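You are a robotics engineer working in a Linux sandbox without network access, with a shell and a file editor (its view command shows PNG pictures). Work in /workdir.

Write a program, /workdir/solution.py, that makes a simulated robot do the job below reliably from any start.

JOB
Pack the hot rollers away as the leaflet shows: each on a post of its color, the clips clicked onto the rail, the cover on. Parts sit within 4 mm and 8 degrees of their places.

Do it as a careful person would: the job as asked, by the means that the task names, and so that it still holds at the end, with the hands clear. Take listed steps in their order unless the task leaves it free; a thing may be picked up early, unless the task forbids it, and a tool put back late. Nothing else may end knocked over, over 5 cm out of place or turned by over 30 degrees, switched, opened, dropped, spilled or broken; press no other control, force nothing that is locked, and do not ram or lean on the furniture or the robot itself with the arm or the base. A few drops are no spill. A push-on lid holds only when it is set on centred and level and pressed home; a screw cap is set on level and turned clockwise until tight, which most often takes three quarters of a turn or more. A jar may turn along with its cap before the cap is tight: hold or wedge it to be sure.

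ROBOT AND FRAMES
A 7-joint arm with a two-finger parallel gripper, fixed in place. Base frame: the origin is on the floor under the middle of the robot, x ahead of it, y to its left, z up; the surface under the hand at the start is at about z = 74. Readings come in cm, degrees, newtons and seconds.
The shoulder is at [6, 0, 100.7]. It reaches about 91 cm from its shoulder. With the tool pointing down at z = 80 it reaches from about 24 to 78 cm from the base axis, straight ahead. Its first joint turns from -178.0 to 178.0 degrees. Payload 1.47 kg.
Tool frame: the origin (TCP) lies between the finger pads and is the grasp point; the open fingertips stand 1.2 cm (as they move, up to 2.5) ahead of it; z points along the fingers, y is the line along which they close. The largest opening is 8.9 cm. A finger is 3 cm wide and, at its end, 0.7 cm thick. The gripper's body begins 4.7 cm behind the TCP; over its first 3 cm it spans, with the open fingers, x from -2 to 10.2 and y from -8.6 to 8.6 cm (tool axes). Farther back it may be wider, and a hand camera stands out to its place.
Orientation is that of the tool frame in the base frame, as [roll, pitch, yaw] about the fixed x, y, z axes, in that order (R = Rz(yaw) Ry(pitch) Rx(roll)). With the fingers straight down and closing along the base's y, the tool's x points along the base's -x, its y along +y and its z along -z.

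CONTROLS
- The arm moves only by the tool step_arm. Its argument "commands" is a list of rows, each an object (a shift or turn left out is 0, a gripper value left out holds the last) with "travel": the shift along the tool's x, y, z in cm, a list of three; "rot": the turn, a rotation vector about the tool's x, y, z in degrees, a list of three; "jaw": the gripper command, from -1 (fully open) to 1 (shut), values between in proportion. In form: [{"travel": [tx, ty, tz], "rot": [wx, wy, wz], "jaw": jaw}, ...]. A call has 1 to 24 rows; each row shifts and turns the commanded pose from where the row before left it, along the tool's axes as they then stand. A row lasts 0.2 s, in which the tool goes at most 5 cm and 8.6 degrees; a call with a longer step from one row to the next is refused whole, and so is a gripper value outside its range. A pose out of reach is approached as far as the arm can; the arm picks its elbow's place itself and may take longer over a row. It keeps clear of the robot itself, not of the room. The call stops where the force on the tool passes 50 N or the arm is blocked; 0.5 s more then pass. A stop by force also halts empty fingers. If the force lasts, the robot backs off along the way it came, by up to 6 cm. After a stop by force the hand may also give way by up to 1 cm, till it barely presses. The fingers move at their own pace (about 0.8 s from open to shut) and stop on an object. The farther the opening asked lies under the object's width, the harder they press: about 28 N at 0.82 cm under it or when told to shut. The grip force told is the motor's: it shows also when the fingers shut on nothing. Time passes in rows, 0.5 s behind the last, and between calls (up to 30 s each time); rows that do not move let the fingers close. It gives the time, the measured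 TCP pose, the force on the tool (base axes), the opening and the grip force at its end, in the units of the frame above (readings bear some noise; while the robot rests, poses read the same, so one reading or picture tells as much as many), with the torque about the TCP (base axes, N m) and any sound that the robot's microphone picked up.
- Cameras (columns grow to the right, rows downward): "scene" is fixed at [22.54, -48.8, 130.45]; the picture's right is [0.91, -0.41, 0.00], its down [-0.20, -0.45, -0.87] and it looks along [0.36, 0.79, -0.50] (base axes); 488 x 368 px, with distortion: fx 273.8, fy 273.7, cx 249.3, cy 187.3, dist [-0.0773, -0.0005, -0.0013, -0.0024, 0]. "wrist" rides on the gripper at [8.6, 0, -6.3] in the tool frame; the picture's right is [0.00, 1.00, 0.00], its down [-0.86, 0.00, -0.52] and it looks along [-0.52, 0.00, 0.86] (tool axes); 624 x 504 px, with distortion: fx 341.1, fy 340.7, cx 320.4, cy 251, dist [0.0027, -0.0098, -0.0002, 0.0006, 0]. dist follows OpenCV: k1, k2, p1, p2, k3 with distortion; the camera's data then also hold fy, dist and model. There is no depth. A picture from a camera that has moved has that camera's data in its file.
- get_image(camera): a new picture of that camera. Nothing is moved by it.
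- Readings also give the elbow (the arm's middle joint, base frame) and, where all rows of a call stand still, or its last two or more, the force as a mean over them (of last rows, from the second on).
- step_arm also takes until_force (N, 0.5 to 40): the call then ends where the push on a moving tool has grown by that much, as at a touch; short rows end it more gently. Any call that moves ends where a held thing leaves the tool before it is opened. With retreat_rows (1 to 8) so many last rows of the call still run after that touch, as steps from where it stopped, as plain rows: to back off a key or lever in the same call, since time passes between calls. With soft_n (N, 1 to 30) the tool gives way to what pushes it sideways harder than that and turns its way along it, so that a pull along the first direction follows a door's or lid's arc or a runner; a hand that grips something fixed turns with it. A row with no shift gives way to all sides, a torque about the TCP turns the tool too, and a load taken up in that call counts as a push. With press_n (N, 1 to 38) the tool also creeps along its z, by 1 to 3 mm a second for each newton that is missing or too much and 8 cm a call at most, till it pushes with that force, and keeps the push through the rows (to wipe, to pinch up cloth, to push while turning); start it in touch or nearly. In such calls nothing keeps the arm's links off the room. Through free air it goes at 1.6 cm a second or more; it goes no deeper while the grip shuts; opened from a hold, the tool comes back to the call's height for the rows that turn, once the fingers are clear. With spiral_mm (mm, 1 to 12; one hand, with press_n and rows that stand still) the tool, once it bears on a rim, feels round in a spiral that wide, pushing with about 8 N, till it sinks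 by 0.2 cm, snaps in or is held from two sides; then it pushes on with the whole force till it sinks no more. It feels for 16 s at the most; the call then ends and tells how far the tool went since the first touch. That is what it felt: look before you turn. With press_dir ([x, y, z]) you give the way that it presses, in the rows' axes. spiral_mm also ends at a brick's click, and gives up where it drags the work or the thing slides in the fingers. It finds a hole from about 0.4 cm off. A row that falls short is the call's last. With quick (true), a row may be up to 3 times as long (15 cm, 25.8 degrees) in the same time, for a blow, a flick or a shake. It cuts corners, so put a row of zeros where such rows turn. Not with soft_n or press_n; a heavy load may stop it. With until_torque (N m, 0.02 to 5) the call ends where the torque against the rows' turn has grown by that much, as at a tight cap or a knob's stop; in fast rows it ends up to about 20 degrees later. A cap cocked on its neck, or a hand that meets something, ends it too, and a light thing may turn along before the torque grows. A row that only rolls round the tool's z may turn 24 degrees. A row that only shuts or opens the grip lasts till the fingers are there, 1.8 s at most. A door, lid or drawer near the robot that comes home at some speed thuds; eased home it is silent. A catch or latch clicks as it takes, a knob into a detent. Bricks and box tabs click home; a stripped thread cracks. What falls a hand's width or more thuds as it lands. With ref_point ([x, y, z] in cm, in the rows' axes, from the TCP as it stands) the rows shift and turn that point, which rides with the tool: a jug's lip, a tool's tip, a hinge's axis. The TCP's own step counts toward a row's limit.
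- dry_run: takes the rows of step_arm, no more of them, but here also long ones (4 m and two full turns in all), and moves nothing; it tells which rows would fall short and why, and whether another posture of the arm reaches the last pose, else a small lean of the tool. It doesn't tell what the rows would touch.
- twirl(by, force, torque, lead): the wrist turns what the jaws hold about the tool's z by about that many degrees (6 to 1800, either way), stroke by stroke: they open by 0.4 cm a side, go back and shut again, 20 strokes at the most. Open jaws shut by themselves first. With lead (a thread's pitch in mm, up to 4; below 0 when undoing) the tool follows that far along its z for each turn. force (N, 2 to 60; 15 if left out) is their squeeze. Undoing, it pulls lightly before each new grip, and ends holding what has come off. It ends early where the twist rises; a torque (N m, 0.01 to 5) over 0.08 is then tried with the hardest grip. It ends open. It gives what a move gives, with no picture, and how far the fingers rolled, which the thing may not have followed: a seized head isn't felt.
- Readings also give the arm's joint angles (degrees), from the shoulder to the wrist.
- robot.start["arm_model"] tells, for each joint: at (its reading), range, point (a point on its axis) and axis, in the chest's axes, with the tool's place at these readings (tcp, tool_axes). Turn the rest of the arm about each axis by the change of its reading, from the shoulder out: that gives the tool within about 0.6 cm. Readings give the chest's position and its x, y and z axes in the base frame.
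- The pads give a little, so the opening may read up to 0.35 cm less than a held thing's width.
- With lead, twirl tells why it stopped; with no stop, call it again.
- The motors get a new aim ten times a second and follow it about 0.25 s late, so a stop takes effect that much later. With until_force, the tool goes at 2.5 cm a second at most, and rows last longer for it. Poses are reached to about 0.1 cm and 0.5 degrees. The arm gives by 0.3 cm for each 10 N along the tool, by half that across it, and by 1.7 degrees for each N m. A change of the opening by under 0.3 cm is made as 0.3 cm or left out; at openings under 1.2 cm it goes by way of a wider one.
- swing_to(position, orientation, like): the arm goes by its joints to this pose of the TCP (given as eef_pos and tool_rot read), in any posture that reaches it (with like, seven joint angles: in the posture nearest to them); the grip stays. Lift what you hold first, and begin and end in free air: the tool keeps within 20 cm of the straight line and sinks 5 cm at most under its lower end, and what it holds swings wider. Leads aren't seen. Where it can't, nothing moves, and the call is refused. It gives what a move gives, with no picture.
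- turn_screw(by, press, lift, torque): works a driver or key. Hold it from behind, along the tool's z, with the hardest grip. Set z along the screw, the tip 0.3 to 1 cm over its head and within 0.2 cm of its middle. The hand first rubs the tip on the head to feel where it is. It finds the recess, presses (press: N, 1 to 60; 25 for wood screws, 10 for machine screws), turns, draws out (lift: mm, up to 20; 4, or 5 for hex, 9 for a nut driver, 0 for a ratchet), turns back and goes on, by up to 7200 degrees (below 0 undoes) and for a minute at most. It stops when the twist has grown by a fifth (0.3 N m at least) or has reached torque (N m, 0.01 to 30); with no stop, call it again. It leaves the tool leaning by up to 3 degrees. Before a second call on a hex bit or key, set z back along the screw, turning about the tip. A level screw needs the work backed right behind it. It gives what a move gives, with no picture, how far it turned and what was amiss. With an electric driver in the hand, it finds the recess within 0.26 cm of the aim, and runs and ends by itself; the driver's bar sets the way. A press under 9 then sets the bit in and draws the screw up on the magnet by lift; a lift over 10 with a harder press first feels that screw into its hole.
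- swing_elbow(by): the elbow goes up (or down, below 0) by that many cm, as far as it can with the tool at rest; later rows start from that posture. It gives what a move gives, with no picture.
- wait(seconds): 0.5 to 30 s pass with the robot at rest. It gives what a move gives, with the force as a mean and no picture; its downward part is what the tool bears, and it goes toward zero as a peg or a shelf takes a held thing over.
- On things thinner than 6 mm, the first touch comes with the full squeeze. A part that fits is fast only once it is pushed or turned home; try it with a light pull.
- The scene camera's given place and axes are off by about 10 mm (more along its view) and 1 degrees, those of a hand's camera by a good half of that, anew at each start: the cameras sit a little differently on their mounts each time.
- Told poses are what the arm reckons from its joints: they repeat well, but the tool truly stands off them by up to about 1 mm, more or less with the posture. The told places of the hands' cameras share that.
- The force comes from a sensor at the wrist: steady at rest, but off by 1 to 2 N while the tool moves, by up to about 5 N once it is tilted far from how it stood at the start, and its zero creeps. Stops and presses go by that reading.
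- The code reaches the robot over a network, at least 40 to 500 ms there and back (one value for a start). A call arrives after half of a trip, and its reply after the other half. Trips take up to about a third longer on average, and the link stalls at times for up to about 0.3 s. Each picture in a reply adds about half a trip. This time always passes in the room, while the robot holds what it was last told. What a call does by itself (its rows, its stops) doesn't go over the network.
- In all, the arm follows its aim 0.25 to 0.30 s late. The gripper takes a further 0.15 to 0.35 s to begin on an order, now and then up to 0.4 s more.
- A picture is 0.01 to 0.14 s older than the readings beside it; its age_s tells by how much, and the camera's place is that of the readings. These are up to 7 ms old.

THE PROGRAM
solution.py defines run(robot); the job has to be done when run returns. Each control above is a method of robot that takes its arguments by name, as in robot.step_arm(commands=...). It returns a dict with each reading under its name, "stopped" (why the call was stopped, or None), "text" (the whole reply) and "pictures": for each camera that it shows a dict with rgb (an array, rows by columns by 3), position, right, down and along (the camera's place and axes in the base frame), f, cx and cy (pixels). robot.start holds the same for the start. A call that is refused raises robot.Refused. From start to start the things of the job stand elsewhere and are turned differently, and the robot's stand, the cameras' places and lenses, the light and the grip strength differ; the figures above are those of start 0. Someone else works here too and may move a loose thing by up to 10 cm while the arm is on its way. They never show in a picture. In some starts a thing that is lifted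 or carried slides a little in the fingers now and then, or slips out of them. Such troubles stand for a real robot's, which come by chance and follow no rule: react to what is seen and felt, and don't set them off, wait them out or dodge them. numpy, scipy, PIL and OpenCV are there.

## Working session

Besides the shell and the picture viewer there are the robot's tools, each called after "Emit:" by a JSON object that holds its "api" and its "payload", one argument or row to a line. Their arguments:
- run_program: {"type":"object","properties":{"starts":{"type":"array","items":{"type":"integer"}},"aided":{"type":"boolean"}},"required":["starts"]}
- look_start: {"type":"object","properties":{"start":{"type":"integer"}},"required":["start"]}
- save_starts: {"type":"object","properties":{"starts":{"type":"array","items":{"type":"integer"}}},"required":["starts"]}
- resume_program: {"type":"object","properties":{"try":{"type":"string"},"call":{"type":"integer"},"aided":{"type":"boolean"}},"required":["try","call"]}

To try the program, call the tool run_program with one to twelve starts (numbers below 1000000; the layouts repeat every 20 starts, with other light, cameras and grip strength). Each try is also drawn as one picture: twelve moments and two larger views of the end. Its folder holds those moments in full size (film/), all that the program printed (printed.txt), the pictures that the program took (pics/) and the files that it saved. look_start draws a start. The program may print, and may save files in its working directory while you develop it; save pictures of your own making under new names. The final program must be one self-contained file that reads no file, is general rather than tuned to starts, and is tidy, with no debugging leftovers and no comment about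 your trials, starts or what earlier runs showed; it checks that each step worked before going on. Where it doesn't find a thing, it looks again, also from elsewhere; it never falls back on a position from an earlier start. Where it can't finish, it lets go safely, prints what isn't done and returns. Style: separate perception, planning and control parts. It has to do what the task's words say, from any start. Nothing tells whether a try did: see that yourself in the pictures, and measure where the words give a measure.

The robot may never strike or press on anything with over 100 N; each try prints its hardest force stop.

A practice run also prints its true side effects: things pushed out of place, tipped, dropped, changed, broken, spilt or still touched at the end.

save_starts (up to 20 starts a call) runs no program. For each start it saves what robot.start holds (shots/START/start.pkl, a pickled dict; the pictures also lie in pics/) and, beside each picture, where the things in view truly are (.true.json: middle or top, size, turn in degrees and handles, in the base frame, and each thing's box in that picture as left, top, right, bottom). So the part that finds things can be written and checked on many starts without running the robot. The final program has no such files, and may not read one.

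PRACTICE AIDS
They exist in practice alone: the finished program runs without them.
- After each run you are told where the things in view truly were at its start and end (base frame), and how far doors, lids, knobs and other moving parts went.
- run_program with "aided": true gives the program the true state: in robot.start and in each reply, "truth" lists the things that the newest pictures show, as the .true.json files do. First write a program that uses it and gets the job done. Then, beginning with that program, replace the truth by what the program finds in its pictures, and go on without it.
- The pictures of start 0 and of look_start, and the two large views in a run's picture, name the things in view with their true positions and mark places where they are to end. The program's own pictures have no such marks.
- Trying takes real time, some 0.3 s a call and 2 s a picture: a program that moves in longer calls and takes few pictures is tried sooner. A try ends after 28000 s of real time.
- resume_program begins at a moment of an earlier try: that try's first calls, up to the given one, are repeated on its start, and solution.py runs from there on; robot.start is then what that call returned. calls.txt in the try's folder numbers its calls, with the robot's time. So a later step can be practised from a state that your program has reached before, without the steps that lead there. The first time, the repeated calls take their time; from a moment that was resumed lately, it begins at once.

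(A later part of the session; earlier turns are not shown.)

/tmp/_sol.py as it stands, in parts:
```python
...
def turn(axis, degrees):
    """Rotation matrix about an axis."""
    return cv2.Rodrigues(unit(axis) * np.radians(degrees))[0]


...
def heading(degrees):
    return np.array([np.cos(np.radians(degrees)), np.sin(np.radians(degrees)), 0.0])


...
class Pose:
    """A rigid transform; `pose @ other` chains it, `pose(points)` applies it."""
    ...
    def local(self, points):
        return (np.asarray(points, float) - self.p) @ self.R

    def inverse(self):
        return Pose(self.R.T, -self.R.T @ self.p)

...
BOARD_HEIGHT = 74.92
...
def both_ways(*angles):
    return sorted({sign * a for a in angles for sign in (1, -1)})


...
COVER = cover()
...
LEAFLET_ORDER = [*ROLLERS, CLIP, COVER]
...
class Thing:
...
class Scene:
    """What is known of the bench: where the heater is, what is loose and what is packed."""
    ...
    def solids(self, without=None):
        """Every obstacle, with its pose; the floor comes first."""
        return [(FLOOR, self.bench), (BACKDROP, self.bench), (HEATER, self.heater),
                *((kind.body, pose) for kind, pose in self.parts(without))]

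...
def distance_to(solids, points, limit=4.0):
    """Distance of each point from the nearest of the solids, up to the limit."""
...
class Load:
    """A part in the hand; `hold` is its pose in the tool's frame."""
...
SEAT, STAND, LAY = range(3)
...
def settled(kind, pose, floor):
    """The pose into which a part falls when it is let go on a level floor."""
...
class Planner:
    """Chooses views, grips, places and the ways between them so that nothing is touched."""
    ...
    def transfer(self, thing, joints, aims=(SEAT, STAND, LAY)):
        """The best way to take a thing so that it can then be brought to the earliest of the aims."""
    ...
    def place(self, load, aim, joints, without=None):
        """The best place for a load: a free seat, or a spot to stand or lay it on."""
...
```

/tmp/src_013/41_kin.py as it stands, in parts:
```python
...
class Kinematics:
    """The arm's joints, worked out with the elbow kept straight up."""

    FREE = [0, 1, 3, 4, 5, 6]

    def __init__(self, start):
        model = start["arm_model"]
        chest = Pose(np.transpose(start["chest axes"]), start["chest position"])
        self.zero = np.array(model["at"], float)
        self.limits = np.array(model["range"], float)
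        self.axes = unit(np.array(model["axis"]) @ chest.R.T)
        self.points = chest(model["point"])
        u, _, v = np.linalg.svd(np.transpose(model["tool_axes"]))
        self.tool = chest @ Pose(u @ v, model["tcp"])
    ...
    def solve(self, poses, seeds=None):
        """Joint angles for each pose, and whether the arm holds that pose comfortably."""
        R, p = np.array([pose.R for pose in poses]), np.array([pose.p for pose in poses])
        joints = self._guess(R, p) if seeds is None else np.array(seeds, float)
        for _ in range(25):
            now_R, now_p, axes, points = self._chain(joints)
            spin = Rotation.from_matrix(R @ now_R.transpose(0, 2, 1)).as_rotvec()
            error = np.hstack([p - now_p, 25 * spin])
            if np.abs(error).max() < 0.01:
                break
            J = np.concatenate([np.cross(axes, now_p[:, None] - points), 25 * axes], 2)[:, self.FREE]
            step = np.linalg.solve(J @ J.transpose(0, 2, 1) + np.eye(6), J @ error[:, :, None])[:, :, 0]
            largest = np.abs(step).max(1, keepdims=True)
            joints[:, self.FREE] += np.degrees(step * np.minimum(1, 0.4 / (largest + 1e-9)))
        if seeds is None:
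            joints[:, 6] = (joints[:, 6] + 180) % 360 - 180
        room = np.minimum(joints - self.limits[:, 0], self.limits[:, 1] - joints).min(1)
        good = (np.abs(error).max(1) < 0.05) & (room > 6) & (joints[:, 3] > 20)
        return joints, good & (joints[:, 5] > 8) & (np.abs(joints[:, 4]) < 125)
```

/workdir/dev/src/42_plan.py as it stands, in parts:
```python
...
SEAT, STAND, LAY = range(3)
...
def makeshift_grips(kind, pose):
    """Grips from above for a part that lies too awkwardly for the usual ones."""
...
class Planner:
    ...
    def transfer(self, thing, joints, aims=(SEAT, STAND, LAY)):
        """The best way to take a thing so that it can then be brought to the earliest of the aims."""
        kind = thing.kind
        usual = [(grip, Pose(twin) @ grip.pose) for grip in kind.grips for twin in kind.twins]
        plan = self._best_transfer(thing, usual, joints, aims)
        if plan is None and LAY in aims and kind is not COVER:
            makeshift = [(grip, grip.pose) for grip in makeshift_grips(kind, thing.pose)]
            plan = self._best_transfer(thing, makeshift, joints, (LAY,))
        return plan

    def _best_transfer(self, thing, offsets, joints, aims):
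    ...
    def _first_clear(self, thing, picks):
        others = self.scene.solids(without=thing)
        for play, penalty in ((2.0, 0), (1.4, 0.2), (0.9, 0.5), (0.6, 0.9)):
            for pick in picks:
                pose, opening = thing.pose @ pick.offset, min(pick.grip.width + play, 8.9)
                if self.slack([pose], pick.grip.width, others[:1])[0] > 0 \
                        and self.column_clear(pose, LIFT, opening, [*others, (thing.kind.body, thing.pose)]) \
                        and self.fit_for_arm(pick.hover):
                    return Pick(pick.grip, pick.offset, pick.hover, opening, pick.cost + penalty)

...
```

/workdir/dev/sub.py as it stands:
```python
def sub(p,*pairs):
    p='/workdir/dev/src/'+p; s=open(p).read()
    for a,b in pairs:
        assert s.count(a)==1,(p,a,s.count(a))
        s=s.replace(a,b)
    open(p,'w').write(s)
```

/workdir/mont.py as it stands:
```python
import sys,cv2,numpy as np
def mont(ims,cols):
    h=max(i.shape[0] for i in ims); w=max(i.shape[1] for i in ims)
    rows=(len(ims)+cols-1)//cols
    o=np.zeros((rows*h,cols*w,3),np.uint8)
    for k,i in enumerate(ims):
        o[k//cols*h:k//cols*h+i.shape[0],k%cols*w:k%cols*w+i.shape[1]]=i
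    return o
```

```bash
cd /workdir; ls runs/016_start118/pics | sed -n '1,4p;$p'; ls runs/016_start118/film; python - <<'E'
import pickle,numpy as np
for s in range(20):
    d=pickle.load(open(f'shots/{s}/start.pkl','rb'))
    print(s, d['pictures']['scene']['position'], d['chest position'], np.round(d['eef_pos']))
print(d.keys())
E
```

```text
000_scene.json
000_scene.png
000_wrist.json
000_wrist.png
815_wrist.png
00_0s.png
01_39s.png
02_96s.png
03_139s.png
04_202s.png
05_287s.png
06_448s.png
07_623s.png
08_770s.png
09_900s.png
10_1114s.png
11_1287s.png
0 [ 22.54 -48.8  130.45] [0.0, 0.02, 100.71] [ 41. -14. 108.]
1 [ 40.42 -48.91 146.24] [0.01, -0.01, 100.71] [ 28.  40. 108.]
2 [ 22.47 -49.5  145.86] [-0.0, 0.0, 100.69] [ 36. -13. 110.]
3 [ 39.79  49.6  145.76] [-0.01, 0.01, 100.7] [ 21.  44. 107.]
4 [ 39.33  64.78 129.87] [0.01, 0.0, 100.7] [ 15.  40. 111.]
5 [  5.25  64.09 130.02] [-0.0, 0.02, 100.7] [ 27.  37. 111.]
6 [  5.26  64.67 145.75] [-0.01, -0.0, 100.7] [ 19.  38. 108.]
7 [ 22.28  64.41 145.84] [0.0, 0.0, 100.71] [ 52.   5. 104.]
8 [ 39.81  64.07 130.03] [-0.0, -0.01, 100.69] [ 42.  32. 108.]
9 [ 39.48  49.83 145.79] [-0.01, 0.01, 100.7] [  2.  46. 107.]
10 [  5.6   49.31 130.  ] [0.01, 0.01, 100.73] [ 38.  11. 107.]
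11 [ 21.93  64.25 129.89] [-0.0, 0.0, 100.69] [ 33.  39. 110.]
12 [ 39.82  64.19 129.94] [-0.01, -0.0, 100.7] [ 28.  41. 107.]
13 [  5.96  64.38 130.22] [-0.01, 0.01, 100.69] [ 39.  10. 105.]
14 [ 22.03  49.43 129.81] [-0.02, 0.0, 100.71] [ 41.  22. 107.]
15 [  5.24  64.91 129.71] [-0.02, 0.0, 100.72] [ 15.  36. 104.]
16 [ 39.64  49.64 145.78] [-0.0, 0.01, 100.68] [ 39.  -0. 105.]
17 [  5.81 -64.54 146.02] [-0.01, -0.0, 100.69] [ 33. -38. 110.]
18 [  5.33  64.06 130.07] [-0.01, -0.01, 100.71] [ 46.  16. 103.]
19 [ 22.51  49.19 130.04] [-0.01, -0.01, 100.7] [ 48. -10. 102.]
dict_keys(['stopped', 'text', 'clock', 'eef_pos', 'tool_rot', 'force', 'wrist_torque', 'width', 'grip_force', 'joint angles', 'elbow', 'chest position', 'chest axes', 'pictures', 'arm_model'])
```

```bash
cd /workdir; python - <<'E'
import json,glob,numpy as np,cv2
# pictures whose view holds the stand
out=[]
for run in ['016_start118','016_start106','016_start117','016_start100']:
    c=[]
    for f in sorted(glob.glob(f'runs/{run}/pics/*_wrist.json')):
        j=json.load(open(f)); p=np.array(j['position']); a=np.array(j['along'])
        d=np.array([-15,0,50])-p; d/=np.linalg.norm(d)
        c.append((-d@a,f))
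    c.sort(); print([(round(x,2),f[-14:]) for x,f in c[:4]])
    out.append(np.hstack([cv2.imread(f.replace('.json','.png')) for x,f in c[:2]]))
cv2.imwrite('v/mast.png',cv2.resize(np.vstack(out),None,fx=0.7,fy=0.7))
E
```

```text
[(np.float64(-1.0), '787_wrist.json'), (np.float64(-0.98), '738_wrist.json'), (np.float64(-0.97), '815_wrist.json'), (np.float64(-0.97), '676_wrist.json')]
[(np.float64(-0.97), '019_wrist.json'), (np.float64(-0.97), '182_wrist.json'), (np.float64(-0.97), '176_wrist.json'), (np.float64(-0.96), '358_wrist.json')]
[(np.float64(-0.98), '651_wrist.json'), (np.float64(-0.97), '447_wrist.json'), (np.float64(-0.97), '040_wrist.json'), (np.float64(-0.96), '050_wrist.json')]
[(np.float64(-0.99), '473_wrist.json'), (np.float64(-0.97), '594_wrist.json'), (np.float64(-0.97), '032_wrist.json'), (np.float64(-0.94), '276_wrist.json')]
```

View /workdir/v/mast.png

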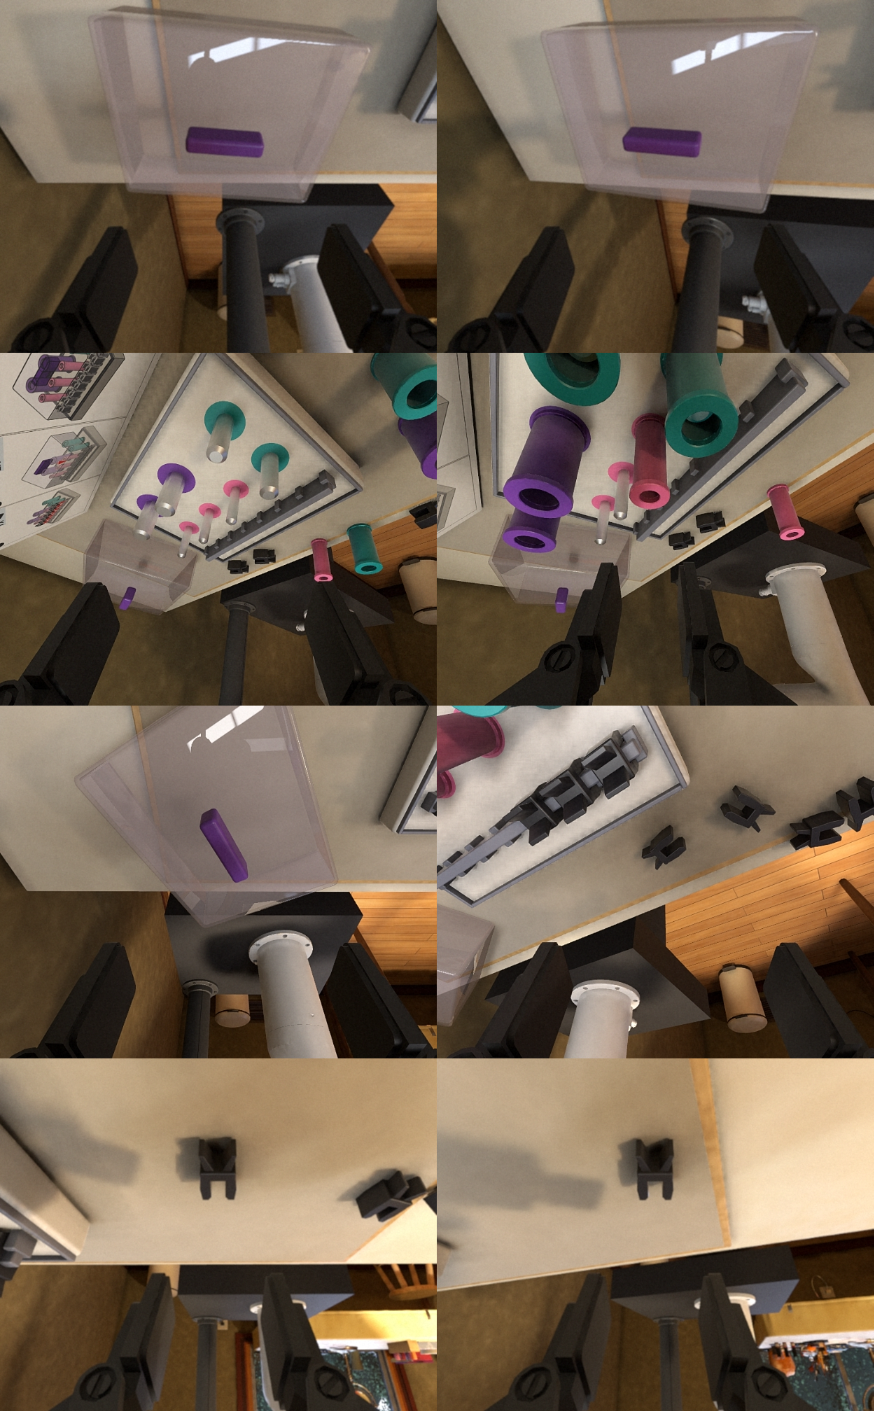

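```bash
cd /workdir; cat dev/lib.py | head -40; python - <<'E'
import json,numpy as np
def hit(f,u,v,z=74.5):
    j=json.load(open(f)); d=np.array(j['along'])+(u-j['cx'])/j['f']*np.array(j['right'])+(v-j['cy'])/j['f']*np.array(j['down'])
    p=np.array(j['position']); return (p+d*(z-p[2])/d[2]).round(1)
print(hit('runs/016_start118/pics/787_wrist.json',343,314), hit('runs/016_start118/pics/787_wrist.json',343-35,314))
print(hit('runs/016_start118/pics/738_wrist.json',387,331))
print(hit('runs/016_start106/pics/019_wrist.json',340,363))
print(hit('runs/016_start117/pics/651_wrist.json',286,403), 'base',hit('runs/016_start117/pics/651_wrist.json',281/.7,(947-706)/.7))
print(hit('runs/016_start100/pics/473_wrist.json',207/.7,(1322-1058)/.7))
E
grep -h "REFUSED\|robot's body" runs/01[2345]*/log.txt | sed 's/.*nothing moved//; s/array//g' | cut -c1-200
```

```text
import glob,pickle,time,sys,os,json
sys.path.insert(0,'/workdir')
from mont import mont
_src=''.join(open(f).read() for f in sorted(glob.glob('/workdir/dev/src/*.py')))
open('/tmp/_sol.py','w').write(_src)
exec(compile(_src,'/tmp/_sol.py','exec'))
np.set_printoptions(suppress=True,precision=2,linewidth=160)
def draw(pic,items,centre=None,half=60,zoom=4,gam=.7):
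    im=(255*np.clip(pic.rgb/1.15,0,1)**gam).astype(np.uint8)[...,::-1]
    o=np.zeros(2)
    if centre is not None:
        o=np.round(pic.project(centre))-half; im=cv2.warpAffine(im,np.float32([[1,0,-o[0]],[0,1,-o[1]]]),(2*half,2*half))
    im=cv2.resize(im,None,fx=zoom,fy=zoom,interpolation=cv2.INTER_CUBIC)
    for solid,pose,inner in items:
        i,ol,_=solid.edges_seen(pose.local(pic.camera.p),inner); p=pose(solid.edge_point[i]); ok=pic.shows(p+.15*unit(pic.camera.p-p))
        for u,l in zip(pic.project(p)[ok],ol[ok]):
            u=np.round((u-o+.5)*zoom-.5).astype(int); cv2.circle(im,(int(u[0]),int(u[1])),1 if zoom>1 else 0,(0,255,0) if l else (0,255,255),-1)
    return im
KINDS={k.name:k for k in LEAFLET_ORDER}
NAMES = {'purple roller': 'large purple roller', 'teal roller': 'medium teal roller', 'pink roller': 'small pink roller', 'clip': 'claw clip', 'cover': 'clear cover'}
class Snap:
    def __init__(s,run,name):
        s.dir='/workdir/runs/%s/d/'%run
        d=s.d=pickle.load(open(glob.glob(s.dir+name+'*')[0],'rb'))
        s.mount=Pose(*d['mount']); s.tool=Pose(*d['tool']); s.joints=d['joints']; s.opening=d['opening']
        s.truth=[]; s.pics=[s.pic(n,st) for n,st in d['pics']]
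        if 'bench' in d:
            sc=s.scene=Scene(Pose(*d['bench'])); sc.heater=Pose(*d['heater']); sc.surveyed=True
            sc.loose=[Thing(KINDS[k],Pose(*p)) for k,p in d['loose']]
            sc.packed={(KINDS[k],n):Pose(*p) for k,n,p in d['packed']}
        s.start=pickle.load(open(s.dir+'start.pkl','rb'))
    def pic(s,n,st=None):
        sh,tr=pickle.load(open(s.dir+'p%03d.pkl'%n,'rb')); sh['rgb']=cv2.imdecode(sh['rgb'],1)
        hand=[]
        if st:
            hand=[(Hand.at(st[1]).front,Pose(*st[0]))]
        p=Picture(sh,s.mount,hand); p.n=n; p.truth=tr or []; p.state=st; p.raw=sh['rgb']
        for t in p.truth:
            if not any(t['name']==u['name'] and np.allclose(t['centre'],u['centre'],atol=.3) for u in s.truth): s.truth.append(t)
        return p
[-10.   18.7  74.5] [-14.4  18.5  74.5]
[-9.8 18.4 74.5]
[-10.1  18.4  74.5]
[-11.4  16.6  74.5] base [ 6.3 -0.7 74.5]
[-21.1  18.9  74.5]
 (([40., 34., 89.]), ([ 62.,   3.,   0., 141., -94.,  50., -42.]), 'from', ([51.61, 14.79, 89.61]), ([ 22.,  -3.,  -0., 140., -46.,  28.,  80.]))
 (([-11.,  44.,  97.]), ([ 114.,   -3.,    0.,  120.,   -8.,   58., -121.]), 'from', ([-9.63, 44.54, 97.31]), ([105.,  -3.,   5., 121.,  -0.,  57.,   5.]))
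 (([-11.,  43.,  97.]), ([116.,  -9.,   0., 129., -13.,  50., -63.]), 'from', ([-9.63, 44.54, 97.31]), ([105.,  -3.,   5., 121.,  -0.,  57.,   5.]))
 (([-12.,  45.,  97.]), ([116.,   2.,   0., 113., -10.,  64., -90.]), 'from', ([-9.63, 44.54, 97.31]), ([105.,  -3.,   5., 121.,  -0.,  57.,   5.]))
 (([11., 46., 89.]), ([ 99.,  -3.,   0., 146., -89.,  45., -48.]), 'from', ([29.06, 29.96, 85.83]), ([ 51., -16.,   5., 160., -71.,  22., 118.]))
 (([-21.,  45., 100.]), ([124.,  10.,   0., 100.,  -9.,  71., -82.]), 'from', ([ -9.72,  50.95, 101.3 ]), ([ 96.,   5.,   8., 106.,   7.,  61.,  16.]))
 (([-22.,  47., 100.]), ([127.,  12.,   0.,  98., -16.,  69., -23.]), 'from', ([ -9.72,  50.95, 101.3 ]), ([ 96.,   5.,   8., 106.,   7.,  61.,  16.]))
 (([-18.,  42., 100.]), ([ 123.,   -2.,    0.,  114.,   -8.,   63., -114.]), 'from', ([ -9.72,  50.95, 101.3 ]), ([ 96.,   5.,   8., 106.,   7.,  61.,  16.]))
 (([-20.,  43., 100.]), ([126.,  -2.,   0., 117., -14.,  56., -53.]), 'from', ([ -9.72,  50.95, 101.3 ]), ([ 96.,   5.,   8., 106.,   7.,  61.,  16.]))
 (([-13.,  44.,  98.]), ([120.,  -2.,   0., 118., -17.,  61., -28.]), 'from', ([-7.56, 45.14, 98.49]), ([104.,  -6.,   0., 123.,   8.,  55.,  14.]))
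 (([-12.,  43.,  98.]), ([117., -10.,   0., 129., -13.,  51., -62.]), 'from', ([-7.56, 45.14, 98.49]), ([104.,  -6.,   0., 123.,   8.,  55.,  14.]))
 (([-12.,  45.,  99.]), ([116.,   2.,   0., 113.,  -9.,  65., -89.]), 'from', ([-7.56, 45.14, 98.49]), ([104.,  -6.,   0., 123.,   8.,  55.,  14.]))
 (([-15.,  42.,  97.]), ([128.,  -4.,   0., 125., -31.,  59.,  15.]), 'from', ([-7.56, 45.14, 98.49]), ([104.,  -6.,   0., 123.,   8.,  55.,  14.]))
 (([-13.,  46.,  99.]), ([116.,   8.,   0., 104.,  -8.,  71., -61.]), 'from', ([-7.56, 45.14, 98.49]), ([104.,  -6.,   0., 123.,   8.,  55.,  14.]))
 (([-12.,  40.,  97.]), ([120., -19.,   0., 142., -29.,  40., -19.]), 'from', ([-7.56, 45.14, 98.49]), ([104.,  -6.,   0., 123.,   8.,  55.,  14.]))
 (([41., 39., 89.]), ([ 64.,  58.,   0.,  53., -35., 118., 141.]), 'from', ([48.98, 38.09, 89.54]), ([ 38.,  60.,   2.,  37.,   6., 113.,  15.]))
 (([-14.,  40.,  97.]), ([120.,  -0.,   0., 116.,  -8.,  70., -57.]), 'from', ([-11.25,  41.13,  96.81]), ([ 91.,   0.,  20., 115.,   2.,  71.,  32.]))
[648 1178s]     step_arm 6 [-11.68  40.05  89.01] F [0.4 0.4 0.5] w 3.48  {'out of reach, approached as far as the arm can': "row 8 (row 8: the arm would meet the robot's body; short by 0.5 cm and 0.0
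 (([ 1., 53., 88.]), ([109.,  35.,   0.,  87., -33.,  86., 150.]), 'from', ([ 8.33, 50.73, 85.42]), ([107.,  42.,   0.,  87., -43.,  94., 143.]))
 (([41., 36., 89.]), ([  24.,   31.,    0.,  100.,   51.,   88., -137.]), 'from', ([41.3 , 29.67, 85.55]), ([ 30.,  24.,   2., 104.,  18.,  76.,  32.]))
 (([49., 23., 89.]), ([   5.,   28.,    0.,  105.,   52.,   86., -139.]), 'from', ([45.77, 21.19, 85.59]), ([ 19.,  22.,   0., 106.,  18.,  76.,  31.]))
 (([52., 17., 89.]), ([  -3.,   21.,    0.,  117.,   61.,   76., -137.]), 'from', ([40.14, 14.07, 85.54]), ([ 13.,  10.,  -1., 125.,  18.,  72.,  25.]))
```

```bash
cd /workdir; cat dev/t_mc.py; cat dev/sub.py; ls shots/0 shots/0/pics; python - <<'E'
import json,glob
j=json.load(open(glob.glob('shots/18/pics/*scene.true.json')[0])); print(str(j)[:700])
E
head -c 1500 truth.txt
```

```text
exec(open('/workdir/dev/lib.py').read())
rng=np.random.RandomState(int(sys.argv[1])); N=int(sys.argv[2])
snaps=[Snap(r,'r003') for r in ('014_start54','014_start51','014_start49','014_start47','014_start41','014_start40','013_start33','012_start28','011_start19','011_start12')]
for s in snaps: s.pics=[]; s.bench=s.scene.bench; print(s.bench.p.round(), round(np.degrees(np.arctan2(s.bench.R[1,0],s.bench.R[0,0]))))
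for it in range(N):
    s=snaps[rng.randint(len(snaps))]; sc=Scene(s.bench); sc.surveyed=True; pl=Planner(Kinematics(s.start),sc)
    kind=[CLIP,CLIP,CLIP,PURPLE,PINK,COVER][rng.randint(6)]
    for k in LEAFLET_ORDER[:LEAFLET_ORDER.index(kind)]:
        for n in range(len(k.seats)): sc.packed[k,n]=k.seats[n]
    for n in rng.permutation(len(kind.seats))[1:]: sc.packed[kind,n]=kind.seats[n]
    while True:
        xy=(rng.uniform(-36,-23),rng.uniform(-13,0)) if kind is COVER else (rng.uniform(-18,52),rng.uniform(-23,18))
        R=kind.rests[0][0] if kind is COVER or kind in ROLLERS and rng.rand()<.5 else kind.rests[1][rng.randint(len(kind.rests[1]))]
        if kind is CLIP and rng.rand()<.1: R=turn(X,180)
        R=turn(Z,rng.uniform(0,360))@R
        on=abs(xy[0])<38.8 and xy[1]>-20
        pose=sc.bench@Pose(R,(*xy,(0 if on else -0.9)-(kind.body.corners@R[2]).min()))
        if distance_to(sc.solids(),pose(kind.skin)).min()>-0.05 and distance_to(sc.solids()[1:],pose(kind.skin)).min()>.3: break
    sc.loose=[Thing(kind,pose)]; out=[]; t0=time.time()
    for _ in range(5):
        t=sc.loose[0]; r=pl.transfer(t,s.joints)
        if not r: out.append(None); break
        p=pl.place(Load(kind,r[0].grip,r[0].grip.pose.inverse()),r[1],r[0].hover.joints,t)
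        out.append(r[1])
        if r[1]==SEAT: break
        sc.loose=[Thing(kind,settled(kind,p.pose,sc.bench.p[2]))]
    if out[-1]!=SEAT or len(out)>3 or time.time()-t0>8: print(kind.name,sc.bench.p[:2].round(),np.round(xy,1),'reach %.0f'%np.linalg.norm(pose.p[:2]-[6,0]),R[2].round(),'yaw',np.round(R[:2,2],2),out,sc.free_seats(kind),'%.1fs'%(time.time()-t0),flush=True)
print('done')
def sub(p,*pairs):
    p='/workdir/dev/src/'+p; s=open(p).read()
    for a,b in pairs:
        assert s.count(a)==1,(p,a,s.count(a))
        s=s.replace(a,b)
    open(p,'w').write(s)
shots/0:
pics
start.pkl

shots/0/pics:
000_scene.json
000_scene.png
000_scene.true.json
000_wrist.json
000_wrist.png
000_wrist.true.json
{'time_s': 0.0, 'things': [{'name': 'large purple roller', 'centre': [54.3, 40.4, 78.0], 'size': [3.7, 3.5, 6.2], 'yaw': 74.0, 'tilt': 0, 'foot_top_z': [74.9, 81.1], 'box': [87, 195, 112, 220]}, {'name': 'large purple roller', 'centre': [56.0, 46.7, 78.0], 'size': [3.7, 3.5, 6.2], 'yaw': -61.0, 'tilt': 0, 'foot_top_z': [74.9, 81.1], 'box': [64, 211, 92, 237]}, {'name': 'medium teal roller', 'centre': [43.1, 52.6, 78.0], 'size': [3.0, 2.9, 6.2], 'yaw': 171.0, 'tilt': 0, 'foot_top_z': [74.9, 81.1], 'box': [88, 249, 114, 274]}, {'name': 'medium teal roller', 'centre': [57.0, 33.1, 78.0], 'size': [3.0, 2.9, 6.2], 'yaw': -50.0, 'tilt': 0, 'foot_top_z': [74.9, 81.1], 'box': [99, 175, 119, 197]}, {
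0 [41.11, -14.19, 107.82] [-179.9, 0.0, 180.0] [0.0, 0.02, 100.71] [ 22.54 -48.8  130.45] 341.1 (504, 624, 3) [-36.4, -19.9, 11.9, 118.2, 4.0, 81.3, 154.2]
    large purple roller [68.7, 2.6, 78.0] [3.7, 3.5, 6.2] -112.0 0 [74.9, 81.1]
    large purple roller [44.7, 11.6, 78.0] [3.7, 3.5, 6.2] -42.0 0 [74.9, 81.1]
    medium teal roller [59.8, -6.6, 75.4] [3.0, 2.9, 6.2] 0.0 90 [73.4, 77.5]
    medium teal roller [59.7, 13.5, 78.0] [3.0, 2.9, 6.2] 48.0 0 [74.9, 81.1]
    small pink roller [34.9, 9.9, 78.0] [2.3, 2.2, 6.2] 155.0 0 [74.9, 81.1]
    small pink roller [67.4, 12.3, 78.0] [2.3, 2.2, 6.2] -180.0 0 [74.9, 81.1]
    small pink roller [53.1, 17.8, 78.0] [2.3, 2.2, 6.2] -150.0 0 [74.9, 81.1]
    clear cover [47.2, 67.0, 79.8] [21.6, 17.6, 9.8] 42.0 0 [74.9, 84.7]
    claw clip [33.4, 33.3, 75.6] [1.8, 2.3, 3.6] 180.0 119 [73.8, 77.3]
    claw clip [37.5, 30.1, 75.8] [1.8, 2.3, 3.6] 20.0 90 [74.9, 76.7]
    claw clip [49.1, -4.3, 75.4] [1.8, 2.3, 3.6] -112.0 93 [73.9, 76.8]
    claw clip [49.0, 1.0, 75.8] [1.8, 2.3, 3.6] -19.0 90 [74.9, 76.7]
    claw clip [61.7, 4.9, 75.8] [1.8, 2.3, 3.6] -108.0 90 [74.9, 76.7]
    claw clip [32.7, 15.1, 75.3] [1.8, 2.3, 3.6] 180.0 75 [73.8, 76.7]
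    claw clip [38.2, 22.9, 75.8] [1.8, 2.3, 3.6] 149.0 90 [74.9, 76.7]
1 [28.46, 40.24, 108.41] [-179.9, 0.0, -180.0] [0.01, -0.01, 100.71] [ 40.42 -48.91 146.24] 341.1 (504, 624, 3) [60.2, -3.4, 0.7, 101.5, 0.0, 81.9, -119.2]
    large purple roller [72.8, 3.8, 78.0] [3.7, 3.5, 6.2] -121.0 0 
```

```bash
cd /workdir; cat > dev/t_moves.py <<'E'
import glob,pickle,numpy as np,json,re
for run in sorted(glob.glob('runs/01[1235]_*')):
    try: L=open(run+'/log.txt').read().split('\n')
    except: continue
    for i,l in enumerate(L):
        if 'LET GO' in l and ('no longer' in l or 'closed to' in l or 'met something' in l):
            for k in range(i,min(i+40,len(L))):
                if 'gone' in L[k] or ' new ' in L[k] or 'inspect' in L[k]:
                    if 'inspect' in L[k]: print(run[5:],l[-32:],'|',L[k][:75]); break
                    if ' new ' in L[k]: print('        ',L[k][:75])
E
python dev/t_moves.py | cut -c1-150 | head -70; python - <<'E'
import json,glob
for s in range(20):
    t=[x for f in glob.glob(f'/workdir/shots/{s}/pics/*.true.json') for x in json.load(open(f))['things']]
    g=lambda n:next(((x['centre'][:2],x['yaw']) for x in t if x['name']==n),None)
    print(s,g('clear cover'),g('roller heater'))
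E
```

```text
012_start26 ap: the fingers closed to 0.0 cm | [419 816s] inspect True clip [61.24 45.39 75.85] tilt89 err[ 0.04 -0.01  0.
013_start23 rs met something on the way down | [539 1147s] inspect True clip [44.74 31.4  75.84] tilt90 err[ 0.04 -0.    0
         [454 974s]       new clip [49.19 47.17 75.83] tilt90 err[-0.01 -0.03  0.03]
013_start24 ap: the fingers closed to 0.0 cm | [454 974s] inspect True clip [41.45 57.98 75.82] tilt91 err[ 0.05 -0.02  0.
         [80 178s]       new purple [51.85 49.76 78.02] tilt0 err[-0.15  0.06  0.02]
013_start25 ap: it is no longer where it was | [80 178s] inspect False purple [54.27 54.48 78.01] tilt0 err[2.27 4.78 0.01
         [228 418s]       new clip [59.27 43.56 75.86] tilt89 err[-0.03 -0.04  0.06]
013_start31 ap: the fingers closed to 0.0 cm | [228 418s] inspect True clip [57.38 28.84 75.11] tilt92 err[-0.02  0.04  0.
         [335 614s]       new clip [49.97  9.04 75.86] tilt89 err[-0.03  0.04  0.06]
013_start33 ap: the fingers closed to 0.0 cm | [335 614s] inspect True clip [43.18  2.48 75.82] tilt90 err[-0.02  0.08  0.
         [84 150s]       new purple [ 59.28 -55.17  78.12] tilt0 err[-0.02 -0.07  0.
015_start42 rs met something on the way down | [84 150s] inspect False purple [ 54.09 -56.29  78.04] tilt0 err[-5.21 -1.19
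015_start44 rs met something on the way down | [656 1190s] inspect True cover [-11.69  40.05  79.85] tilt0 err[ 0.01 -0.05
015_start55 ap: the fingers closed to 0.0 cm | [221 423s] inspect True clip [62.97 37.68 75.82] tilt90 err[-0.13  0.08  0.
         [83 149s]       new purple [44.91 35.72 78.01] tilt0 err[-0.09  0.02  0.01]
         [83 149s]       new clip [41.95 32.68 75.83] tilt90 err[-0.05 -0.02  0.03] 
015_start56 ap: the fingers closed to 0.0 cm | [83 149s] inspect False purple [52.58 37.74 78.01] tilt0 err[7.58 2.04 0.01
         [62 116s]       new purple [60.48 16.49 78.02] tilt0 err[-0.12 -0.01  0.02]
015_start74 ap: the fingers closed to 0.0 cm | [62 116s] inspect True purple [65.21  9.89 78.02] tilt0 err[-0.09 -0.01  0.
0 ([47.2, 67.0], 42.0) None
1 ([57.4, 63.8], 74.0) ([59.0, 31.0], -90.0)
2 ([44.3, 14.9], 180.0) ([44.0, -19.0], -90.0)
3 ([42.0, 70.6], -92.0) None
4 ([-11.7, 40.1], 104.0) ([19.0, 49.0], 0.0)
5 ([-11.2, 44.2], -10.0) ([19.0, 49.0], 0.0)
6 ([-6.2, 47.6], 11.0) ([24.0, 49.0], 0.0)
7 ([7.6, 56.6], 62.0) None
8 ([51.4, 68.1], -62.0) ([59.0, 41.0], -90.0)
9 ([-10.1, 46.3], 78.0) ([19.0, 49.0], 0.0)
10 None None
11 ([2.8, 72.1], -121.0) ([26.9, 56.6], -45.0)
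12 ([50.0, 74.0], -33.0) ([54.0, 46.0], -90.0)
13 ([55.1, 71.2], -93.0) None
14 ([45.4, 77.3], -49.0) ([54.0, 46.0], -90.0)
15 ([4.6, 74.2], 130.0) ([26.9, 56.6], -45.0)
16 ([7.1, 65.3], 135.0) None
17 ([35.7, 11.1], -153.0) ([44.0, -19.0], -90.0)
18 ([-13.1, 40.1], -5.0) None
19 ([48.0, 66.6], -179.0) None
```

```bash
cd /workdir; cat > dev/t_mc2.py <<'E'
exec(open('/workdir/dev/lib.py').read())
rng=np.random.RandomState(int(sys.argv[1])); N=int(sys.argv[2])
start=pickle.load(open('/workdir/shots/0/start.pkl','rb'))
L=[((47.2,67),42,(54,36),-90),((57.4,63.8),74,(59,31),-90),((44.3,14.9),180,(44,-19),-90),((42,70.6),-92,(54,46),-90),((-11.7,40.1),104,(19,49),0),((-11.2,44.2),-10,(19,49),0),((-6.2,47.6),11,(24,49),0),((51.4,68.1),-62,(59,41),-90),((-10.1,46.3),78,(19,49),0),((2.8,72.1),-121,(26.9,56.6),-45),((50,74),-33,(54,46),-90),((55.1,71.2),-93,(59,41),-90),((45.4,77.3),-49,(54,46),-90),((4.6,74.2),130,(26.9,56.6),-45),((35.7,11.1),-153,(44,-19),-90),((-13.1,40.1),-5,(19,49),0),((48,66.6),-179,(59,41),-90)]
for c,cy,h,hy in L:
  res=[]
  for it in range(N):
    sc=Scene(Pose(turn(Z,hy),(*h,BOARD_HEIGHT))); sc.surveyed=True; pl=Planner(Kinematics(start),sc); kind=COVER
    for k in LEAFLET_ORDER[:-1]:
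        for n in range(len(k.seats)): sc.packed[k,n]=k.seats[n]
    while True:
        d=rng.uniform(5,10)*heading(rng.uniform(0,360))*(it>0)*(len(sys.argv)<4)
        pose=Pose(turn(Z,cy+(rng.uniform(0,180) if len(sys.argv)>3 else 0)),np.array([*c,BOARD_HEIGHT+8.55])+d)
        loc=sc.bench.local(pose.p)
        if loc[0]>-37 and loc[1]>-18 and distance_to(sc.solids()[1:],pose(kind.skin)).min()>(.3 if it else -1): break
    sc.loose=[Thing(kind,pose)]; out=[]
    for _ in range(4):
        t=sc.loose[0]; r=pl.transfer(t,np.array([40,10,0,100,0,80,0.]))
        if not r: out.append(None); break
        p=pl.place(Load(kind,r[0].grip,r[0].grip.pose.inverse()),r[1],r[0].hover.joints,t)
        out.append(r[1])
        if r[1]==SEAT: break
        sc.loose=[Thing(kind,settled(kind,p.pose,sc.bench.p[2]))]
    res.append((out,pose.p[:2],np.degrees(np.arctan2(pose.R[1,0],pose.R[0,0]))))
  bad=[(tuple(p.round().astype(int).tolist()),round(y)) for o,p,y in res if o[-1]!=SEAT]
  print(c,cy,res[0][0],'bad %d/%d'%(len(bad),N),bad[:4],flush=True)
E
python - <<'E'
exec(open('/workdir/dev/sub.py').read())
sub('41_kin.py',("""    FREE = [0, 1, 3, 4, 5, 6]
""","""    FREE = [0, 1, 3, 4, 5, 6]
    MAST = 111  # beyond this angle of the first joint the forearm meets the mast on the robot's stand
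"""),("""        good = (np.abs(error).max(1) < 0.05) & (room > 6) & (joints[:, 3] > 20)
""","""        good = (np.abs(error).max(1) < 0.05) & (room > 6) & (joints[:, 0] < self.MAST) & (joints[:, 3] > 20)
"""))
E
nproc; (timeout 500 python dev/t_mc2.py 1 25 > /tmp/a.txt 2>&1 &) ; timeout 500 python dev/t_mc2.py 1 12 yaw > /tmp/b.txt 2>&1; sleep 45; cat /tmp/a.txt; echo; cat /tmp/b.txt
```

```text
2
(47.2, 67) 42 [0] bad 0/25 []
(57.4, 63.8) 74 [0] bad 0/25 []
(44.3, 14.9) 180 [0] bad 0/25 []
(42, 70.6) -92 [0] bad 1/25 [((46, 80), -92)]
(-11.7, 40.1) 104 [0] bad 0/25 []
(-11.2, 44.2) -10 [0] bad 0/25 []
(-6.2, 47.6) 11 [0] bad 0/25 []
(51.4, 68.1) -62 [1, 0] bad 9/25 [((54, 77), -62), ((60, 71), -62), ((55, 77), -62), ((56, 74), -62)]
(-10.1, 46.3) 78 [0] bad 0/25 []
(2.8, 72.1) -121 [0] bad 0/25 []
(50, 74) -33 [1, 0] bad 12/25 [((53, 79), -33), ((55, 80), -33), ((48, 81), -33), ((56, 80), -33)]
(55.1, 71.2) -93 [1, 0] bad 8/25 [((64, 75), -93), ((54, 76), -93), ((60, 74), -93), ((56, 78), -93)]
(45.4, 77.3) -49 [1, 0] bad 10/25 [((50, 80), -49), ((52, 81), -49), ((53, 76), -49), ((43, 82), -49)]
(4.6, 74.2) 130 [0] bad 0/25 []
(35.7, 11.1) -153 [0] bad 0/25 []
(-13.1, 40.1) -5 [0] bad 0/25 []
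(48, 66.6) -179 [0] bad 2/25 [((55, 72), -179), ((53, 75), -179)]

(47.2, 67) 42 [0] bad 0/12 []
(57.4, 63.8) 74 [0] bad 0/12 []
(44.3, 14.9) 180 [0] bad 0/12 []
(42, 70.6) -92 [0] bad 0/12 []
(-11.7, 40.1) 104 [0] bad 0/12 []
(-11.2, 44.2) -10 [0] bad 0/12 []
(-6.2, 47.6) 11 [0] bad 0/12 []
(51.4, 68.1) -62 [0] bad 0/12 []
(-10.1, 46.3) 78 [0] bad 0/12 []
(2.8, 72.1) -121 [0] bad 0/12 []
(50, 74) -33 [1, 0] bad 1/12 [((50, 74), 102)]
(55.1, 71.2) -93 [1, 0] bad 1/12 [((55, 71), -73)]
(45.4, 77.3) -49 [1, 0] bad 1/12 [((45, 77), 114)]
(4.6, 74.2) 130 [0] bad 0/12 []
(35.7, 11.1) -153 [0] bad 0/12 []
(-13.1, 40.1) -5 [0] bad 0/12 []
(48, 66.6) -179 [1, 0] bad 0/12 []
```

```bash
cd /workdir; cat runs/015_start52/printed.txt | head; grep -h -B3 -A3 "stops so far" runs/015_start52/log.txt | cut -c1-260 | head -12; python - <<'E'
import glob
for run in sorted(glob.glob('/workdir/runs/01[01235]_*')):
    try: L=[l for l in open(run+'/log.txt').read().split('\n') if 'locate' not in l and 'heater p' not in l]
    except: continue
    for i,l in enumerate(L):
        if 'LET GO' in l and 'slipped' in l:
            print(run[-11:]); 
            for k in L[i-3:i]: print('    ',k[:120])
            for k in L[i+1:i+14]:
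                if ' new ' in k or 'inspect' in k: print('   >',k[:100])
                if 'inspect' in k: break
E
```

```text
pink roller: it has slipped out; looking again
The rollers and clips are packed and the cover is on.
[544 1024s] r103 pick [32.46 11.8  77.18]
[546 1028s]     step_arm  [30.91 11.99 84.51] F [ 0.   0.5 -0.7] w 4.73   
[548 1032s]     step_arm 6 [32.46 11.82 77.14] F [ 0.   0.2 -0.9] w 4.73   
[549 1034s]     step_arm  [32.43 11.84 77.18] F [ 0.   0.4 -0.8] w 2.29 stopped in row 1: {'stops so far': '1, the hardest at 50 N'} 
[550 1035s]     step_arm  [30.91 12.03 84.55] F [ 0.2  0.9 -0.6] w 2.53  {'stops so far': '1, the hardest at 50 N'} 
[551 1038s]     swing_to  [40.12 18.01 87.53] F [-0.1  0.5 -0.8] w 2.53  {'stops so far': '1, the hardest at 50 N'} 
[552 1039s]     swing_to  [49.66 23.14 85.43] F [-0.5  0.1 -0.7] w 2.53  {'stops so far': '1, the hardest at 50 N'} 
[553 1039s] r104 held p143 0.15 n150 moved [ 0.34 -0.03 -0.39] [-0.13  9.39 -0.54] clip [49.62 22.78 83.97] tilt82 err[  1.22 -14.82   3.27] T0 0.4s
[553 1039s] set down clip [49.7  23.16 76.12] tilt92 err[  1.3  -14.44  -4.58] T0 target [49.7  23.17 77.96] tilt 0
[554 1044s]     step_arm 4 [49.67 23.16 78.67] F [ 0.   0.5 -0.6] w 2.53  {'stops so far': '1, the hardest at 50 N'} 
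[555 1048s]     step_arm 4 [49.67 23.16 77.4 ] F [-0.2  0.1  0. ] w 2.53  {'stops so far': '1, the hardest at 50 N'} 
[556 1049s]     step_arm  [49.66 23.16 77.39] F [ 0.2  0.4 -0.6] w 3.12  {'stops so far': '1, the hardest at 50 N'} 
/011_start6
     [49 97s]     step_arm 6 [-6.13 47.58 85.03] F [ 0.2 -0.1  0.1] w 3.51   
     [50 98s]     step_arm  [-6.13 47.57 85.04] F [ 0.2 -0.8  0.4] w 1.59   
     [51 100s]     step_arm  [-6.11 47.65 92.62] F [ 0.3  0.4 -0.1] w 0.0 stopped in row 6:  
   > [84 141s]       new cover [-6.   47.62 79.97] tilt1 err[0.   0.02 0.17] T0
   > [84 141s]       new purple [56.47 63.76 78.06] tilt0 err[ 0.07 -0.04  0.06] T0
   > [84 141s]       new purple [41.87 40.35 78.06] tilt0 err[ 0.07 -0.05  0.06] T0
   > [84 141s]       new teal r [42.27 46.68 78.05] tilt0 err[ 0.07 -0.02  0.05] T0
   > [84 141s]       new teal r [29.85 29.1  78.06] tilt0 err[ 0.05 -0.    0.06] T0
013_start20
     [173 332s]     step_arm 6 [67.29 11.98 81.18] F [0.  0.  0.4] w 4.28   
     [174 334s]     step_arm  [67.28 11.98 81.18] F [-0.2  0.   0.4] w 2.2   
     [175 335s]     step_arm  [67.26 11.92 88.32] F [0.2 0.  0.2] w 0.0 stopped in row 5:  
   > [184 347s] inspect True pink r [67.36 12.25 78.06] tilt0 err[0.06 0.05 0.06] T0
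013_start20
     [318 590s]     step_arm  [37.57 41.3  78.63] F [-0.1  0.3  0.4] w 2.2   
     [320 594s]     swing_to  [41.33 38.8  86.9 ] F [ 3.7 -3.2  0.5] w 0.0 the held thing le  
     [320 594s]     posture off [ 38.  18.   0. 108.  -0.  55. 128.] [ 49.  17.  -1. 113.   0.  51.  90.]
   > [328 605s]       new clip [40.6  43.41 76.04] tilt93 err[0.   0.01 0.04] T92
   > [328 605s] inspect False clip [41.35 38.79 76.69] tilt0 err[ 0.75 -4.61  0.69] T92
013_start21
     [480 894s] r094 held p128 0.73 n190 moved [-0.16  0.05  0.02] [-0.11 -0.77 -0.06] clip [42.61 38.42 84.29] tilt1 err[-0.
     [480 894s] set down clip [42.51 38.34 76.68] tilt0 err[-0.19  0.04 -7.72] T1 target [40.31 39.09 77.61] tilt 60
     [481 897s]     step_arm 4 [40.38 39.03 82.21] F [ 0.3  0.6 -0.5] w 0.0 stopped in row 9:  
   > [490 910s]       new clip [41.56 38.94 75.82] tilt91 err[-0.14  0.14  0.02] T90
   > [490 910s] inspect False clip [42.59 38.27 76.68] tilt0 err[ 0.89 -0.53  0.88] T90
013_start21
     [525 988s] r103 held p141 0.71 n144 moved [0.06 0.03 0.06] [0.34 1.4  0.28] clip [54.62  8.48 84.18] tilt2 err[ 0.02  0.
     [525 988s] set down clip [54.65  8.39 76.68] tilt0 err[ 0.05 -0.01 -7.62] T1 target [55.76  6.38 77.71] tilt 60
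     [526 991s]     step_arm 4 [55.79  6.38 81.31] F [ 0.5 -0.5 -0.2] w 0.0 stopped in row 12  
   > [535 1001s] inspect True clip [54.75  8.69 75.81] tilt90 err[0.05 0.09 0.01] T90
013_start25
     [408 915s]     step_arm  [41.66 42.76 78.65] F [-0.4 -0.1  0.7] w 2.2   
     [410 918s]     swing_to  [41.66 42.74 86.14] F [-0.6 -0.2  0.9] w 0.0 the held thing le  
     [410 918s]     posture off [ 77.  -2.   0. 126.  -0.  56.  77.] [ 50.  23.  -0. 105.   0.  52. 110.]
   > [418 932s] inspect True clip [42.63 42.61 76.68] tilt0 err[-0.17  0.01 -0.02] T0
013_start25
     [533 1198s]     step_arm 6 [41.63 42.69 78.58] F [-0.6 -0.4  1.4] w 4.25   
     [534 1200s]     step_arm  [41.61 42.73 78.69] F [-0.6 -0.5  1.5] w 2.2   
     [535 1202s]     step_arm  [41.59 42.65 85.54] F [-0.7 -0.9  0.9] w 0.0 stopped in row 5:  
   > [543 1216s] inspect True clip [41.75 42.67 76.68] tilt0 err[-0.15 -0.03 -0.02] T0
013_start29
     [369 698s]     step_arm  [56.39 39.06 77.95] F [0.3 0.4 0.6] w 2.29   
     [373 706s]     swing_to  [43.33 45.31 88.6 ] F [-0.6  0.3 -1.1] w 0.0 the held thing le  
     [373 706s]     posture off [  33.   56.    0.   57.   46.  106. -130.] [  34.   47.    0.   71.   42.   92. -115.]
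   > [380 718s]       new clip [41.59 42.93 75.84] tilt90 err[-0.01  0.03  0.04] T90
   > [380 718s] inspect False clip [41.65 46.22 76.7 ] tilt0 err[0.05 3.32 0.9 ] T90
013_start29
     [390 737s]     step_arm 6 [46.48 39.18 77.92] F [0.4 0.6 0.1] w 4.22   
     [391 739s]     step_arm  [46.47 39.18 77.93] F [0.4 0.5 0. ] w 2.29   
     [392 741s]     step_arm  [46.45 39.13 83.77] F [ 0.2  0.5 -0.2] w 0.0 stopped in row 5:  
   > [400 751s] inspect True clip [47.05 38.32 75.84] tilt90 err[0.05 0.02 0.04] T90
013_start33
     [303 558s]     step_arm 6 [51.74 17.6  78.11] F [-0.5  0.1 -0.7] w 4.22   
     [304 560s]     step_arm  [51.73 17.59 78.1 ] F [-0.4  0.1 -0.6] w 2.27   
     [306 564s]     swing_to  [48.16 26.06 87.1 ] F [-0.3  0.2 -0.5] w 0.0 the held thing le {'heard': 'thud'} 
   > [314 574s]       new clip [50.55 25.42 75.83] tilt90 err[-0.05  0.02  0.03] T90
   > [314 574s] inspect False clip [48.76 26.82 75.82] tilt90 err[-1.84  1.42  0.02] T90
013_start33
     [659 1214s] r129 held p178 0.63 n158 moved [ 0.01 -0.04  0.01] [-0.19  0.95 -0.01] clip [52.61 18.29 84.2 ] tilt1 err[ 0
     [659 1214s] set down clip [52.61 18.31 76.69] tilt0 err[ 0.01  0.11 -7.51] T0 target [52.58 18.28 78.66] tilt 0
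     [660 1217s]     step_arm 4 [52.58 18.33 82.02] F [-0.2  0.1 -0.4] w 0.0 stopped in row 12  
   > [668 1228s] inspect True clip [52.51 18.53 76.7 ] tilt0 err[ 0.01  0.03 -0.  ] T0
013_start33
     [805 1487s]     step_arm 6 [52.61 18.3  78.63] F [-0.6 -0.2 -0.7] w 4.16   
     [806 1488s]     step_arm  [52.61 18.3  78.64] F [-0.6 -0.2 -0.7] w 2.21   
     [808 1491s]     swing_to  [52.56 18.23 86.19] F [-0.6 -0.2 -0.7] w 0.0 the held thing le  
   > [816 1501s] inspect True clip [51.13 18.39 76.69] tilt0 err[-0.07  0.09 -0.01] T0
015_start42
     [95 170s]     step_arm 6 [ 59.08 -54.89  81.03] F [0.2 0.  0. ] w 5.59   
     [96 172s]     step_arm  [ 59.07 -54.9   81.03] F [0.2 0.  0. ] w 3.72   
     [97 174s]     step_arm  [ 59.06 -54.92  88.54] F [0.3 0.1 0. ] w 2.59 stopped in row 5:  
   > [105 185s]       new purple [ 60.36 -64.92  75.92] tilt89 err[ 0.06 -0.12  0.12] T90
   > [105 185s] inspect False purple [ 59.34 -55.11  78.02] tilt0 err[-0.96  9.69  2.22] T90
015_start52
     [166 308s]     step_arm 6 [45.95 12.24 81.12] F [-0.6 -0.1 -0.8] w 4.29   
     [167 310s]     step_arm  [45.93 12.25 81.11] F [-0.1 -0.1 -0.7] w 2.31   
     [169 313s]     swing_to  [55.06 29.93 92.61] F [-0.1  0.1 -0.9] w 0.0 the held thing le {'heard': 'thud'} 
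   > [177 324s]       new pink r [52.78 26.76 76.06] tilt90 err[-0.02 -0.04  0.06] T90
   > [177 324s] inspect False pink r [55.06 29.89 78.02] tilt0 err[2.26 3.09 2.02] T90
```

```bash
cd /workdir; python - <<'E'
exec(open('/workdir/dev/sub.py').read())
sub('42_plan.py',("""        if plan is None and LAY in aims and kind is not COVER:
            makeshift = [(grip, grip.pose) for grip in makeshift_grips(kind, thing.pose)]
            plan = self._best_transfer(thing, makeshift, joints, (LAY,))
        return plan
""","""        if plan or LAY not in aims:
            return plan
        if kind is COVER:
            askew = [(grip, twist @ offset) for twist in self._twists(thing) for grip, offset in usual]
            return self._best_transfer(thing, askew, joints, (STAND,))
        makeshift = [(grip, grip.pose) for grip in makeshift_grips(kind, thing.pose)]
        return self._best_transfer(thing, makeshift, joints, (LAY,))

    def _twists(self, thing):
        \"\"\"Turns that closing fingers can give a thing, if they come askew, without pushing it into another.\"\"\"
        others = self.scene.solids(without=thing)[1:]
        twists = [Pose(turn(Z, degrees)) for degrees in both_ways(15, 30)]
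        return [twist for twist in twists if distance_to(others, (thing.pose @ twist)(thing.kind.skin)).min() > 1]
"""),("""((2.0, 0), (1.4, 0.2), (0.9, 0.5), (0.6, 0.9)):""","""((2.0, 0), (1.4, 0.2), (0.9, 0.5), (0.6, 0.9), (4.5, 1.0)):"""))
E
(timeout 500 python dev/t_mc2.py 1 25 > /tmp/a.txt 2>&1 &) ; timeout 500 python dev/t_mc2.py 1 30 yaw > /tmp/b.txt 2>&1; sleep 20; grep -v "bad 0" /tmp/a.txt; echo; grep -v "bad 0" /tmp/b.txt; wc -l /tmp/a.txt /tmp/b.txt
```

```text
(51.4, 68.1) -62 [1, 0] bad 6/25 [((54, 77), -62), ((55, 77), -62), ((58, 74), -62), ((56, 77), -62)]
(50, 74) -33 [1, 0] bad 12/25 [((53, 79), -33), ((55, 80), -33), ((48, 81), -33), ((56, 80), -33)]
(55.1, 71.2) -93 [1, 0] bad 6/25 [((64, 75), -93), ((60, 74), -93), ((56, 78), -93), ((58, 76), -93)]
(45.4, 77.3) -49 [1, 0] bad 9/25 [((50, 80), -49), ((52, 81), -49), ((43, 82), -49), ((49, 81), -49)]

  17 /tmp/a.txt
  17 /tmp/b.txt
  34 total
```

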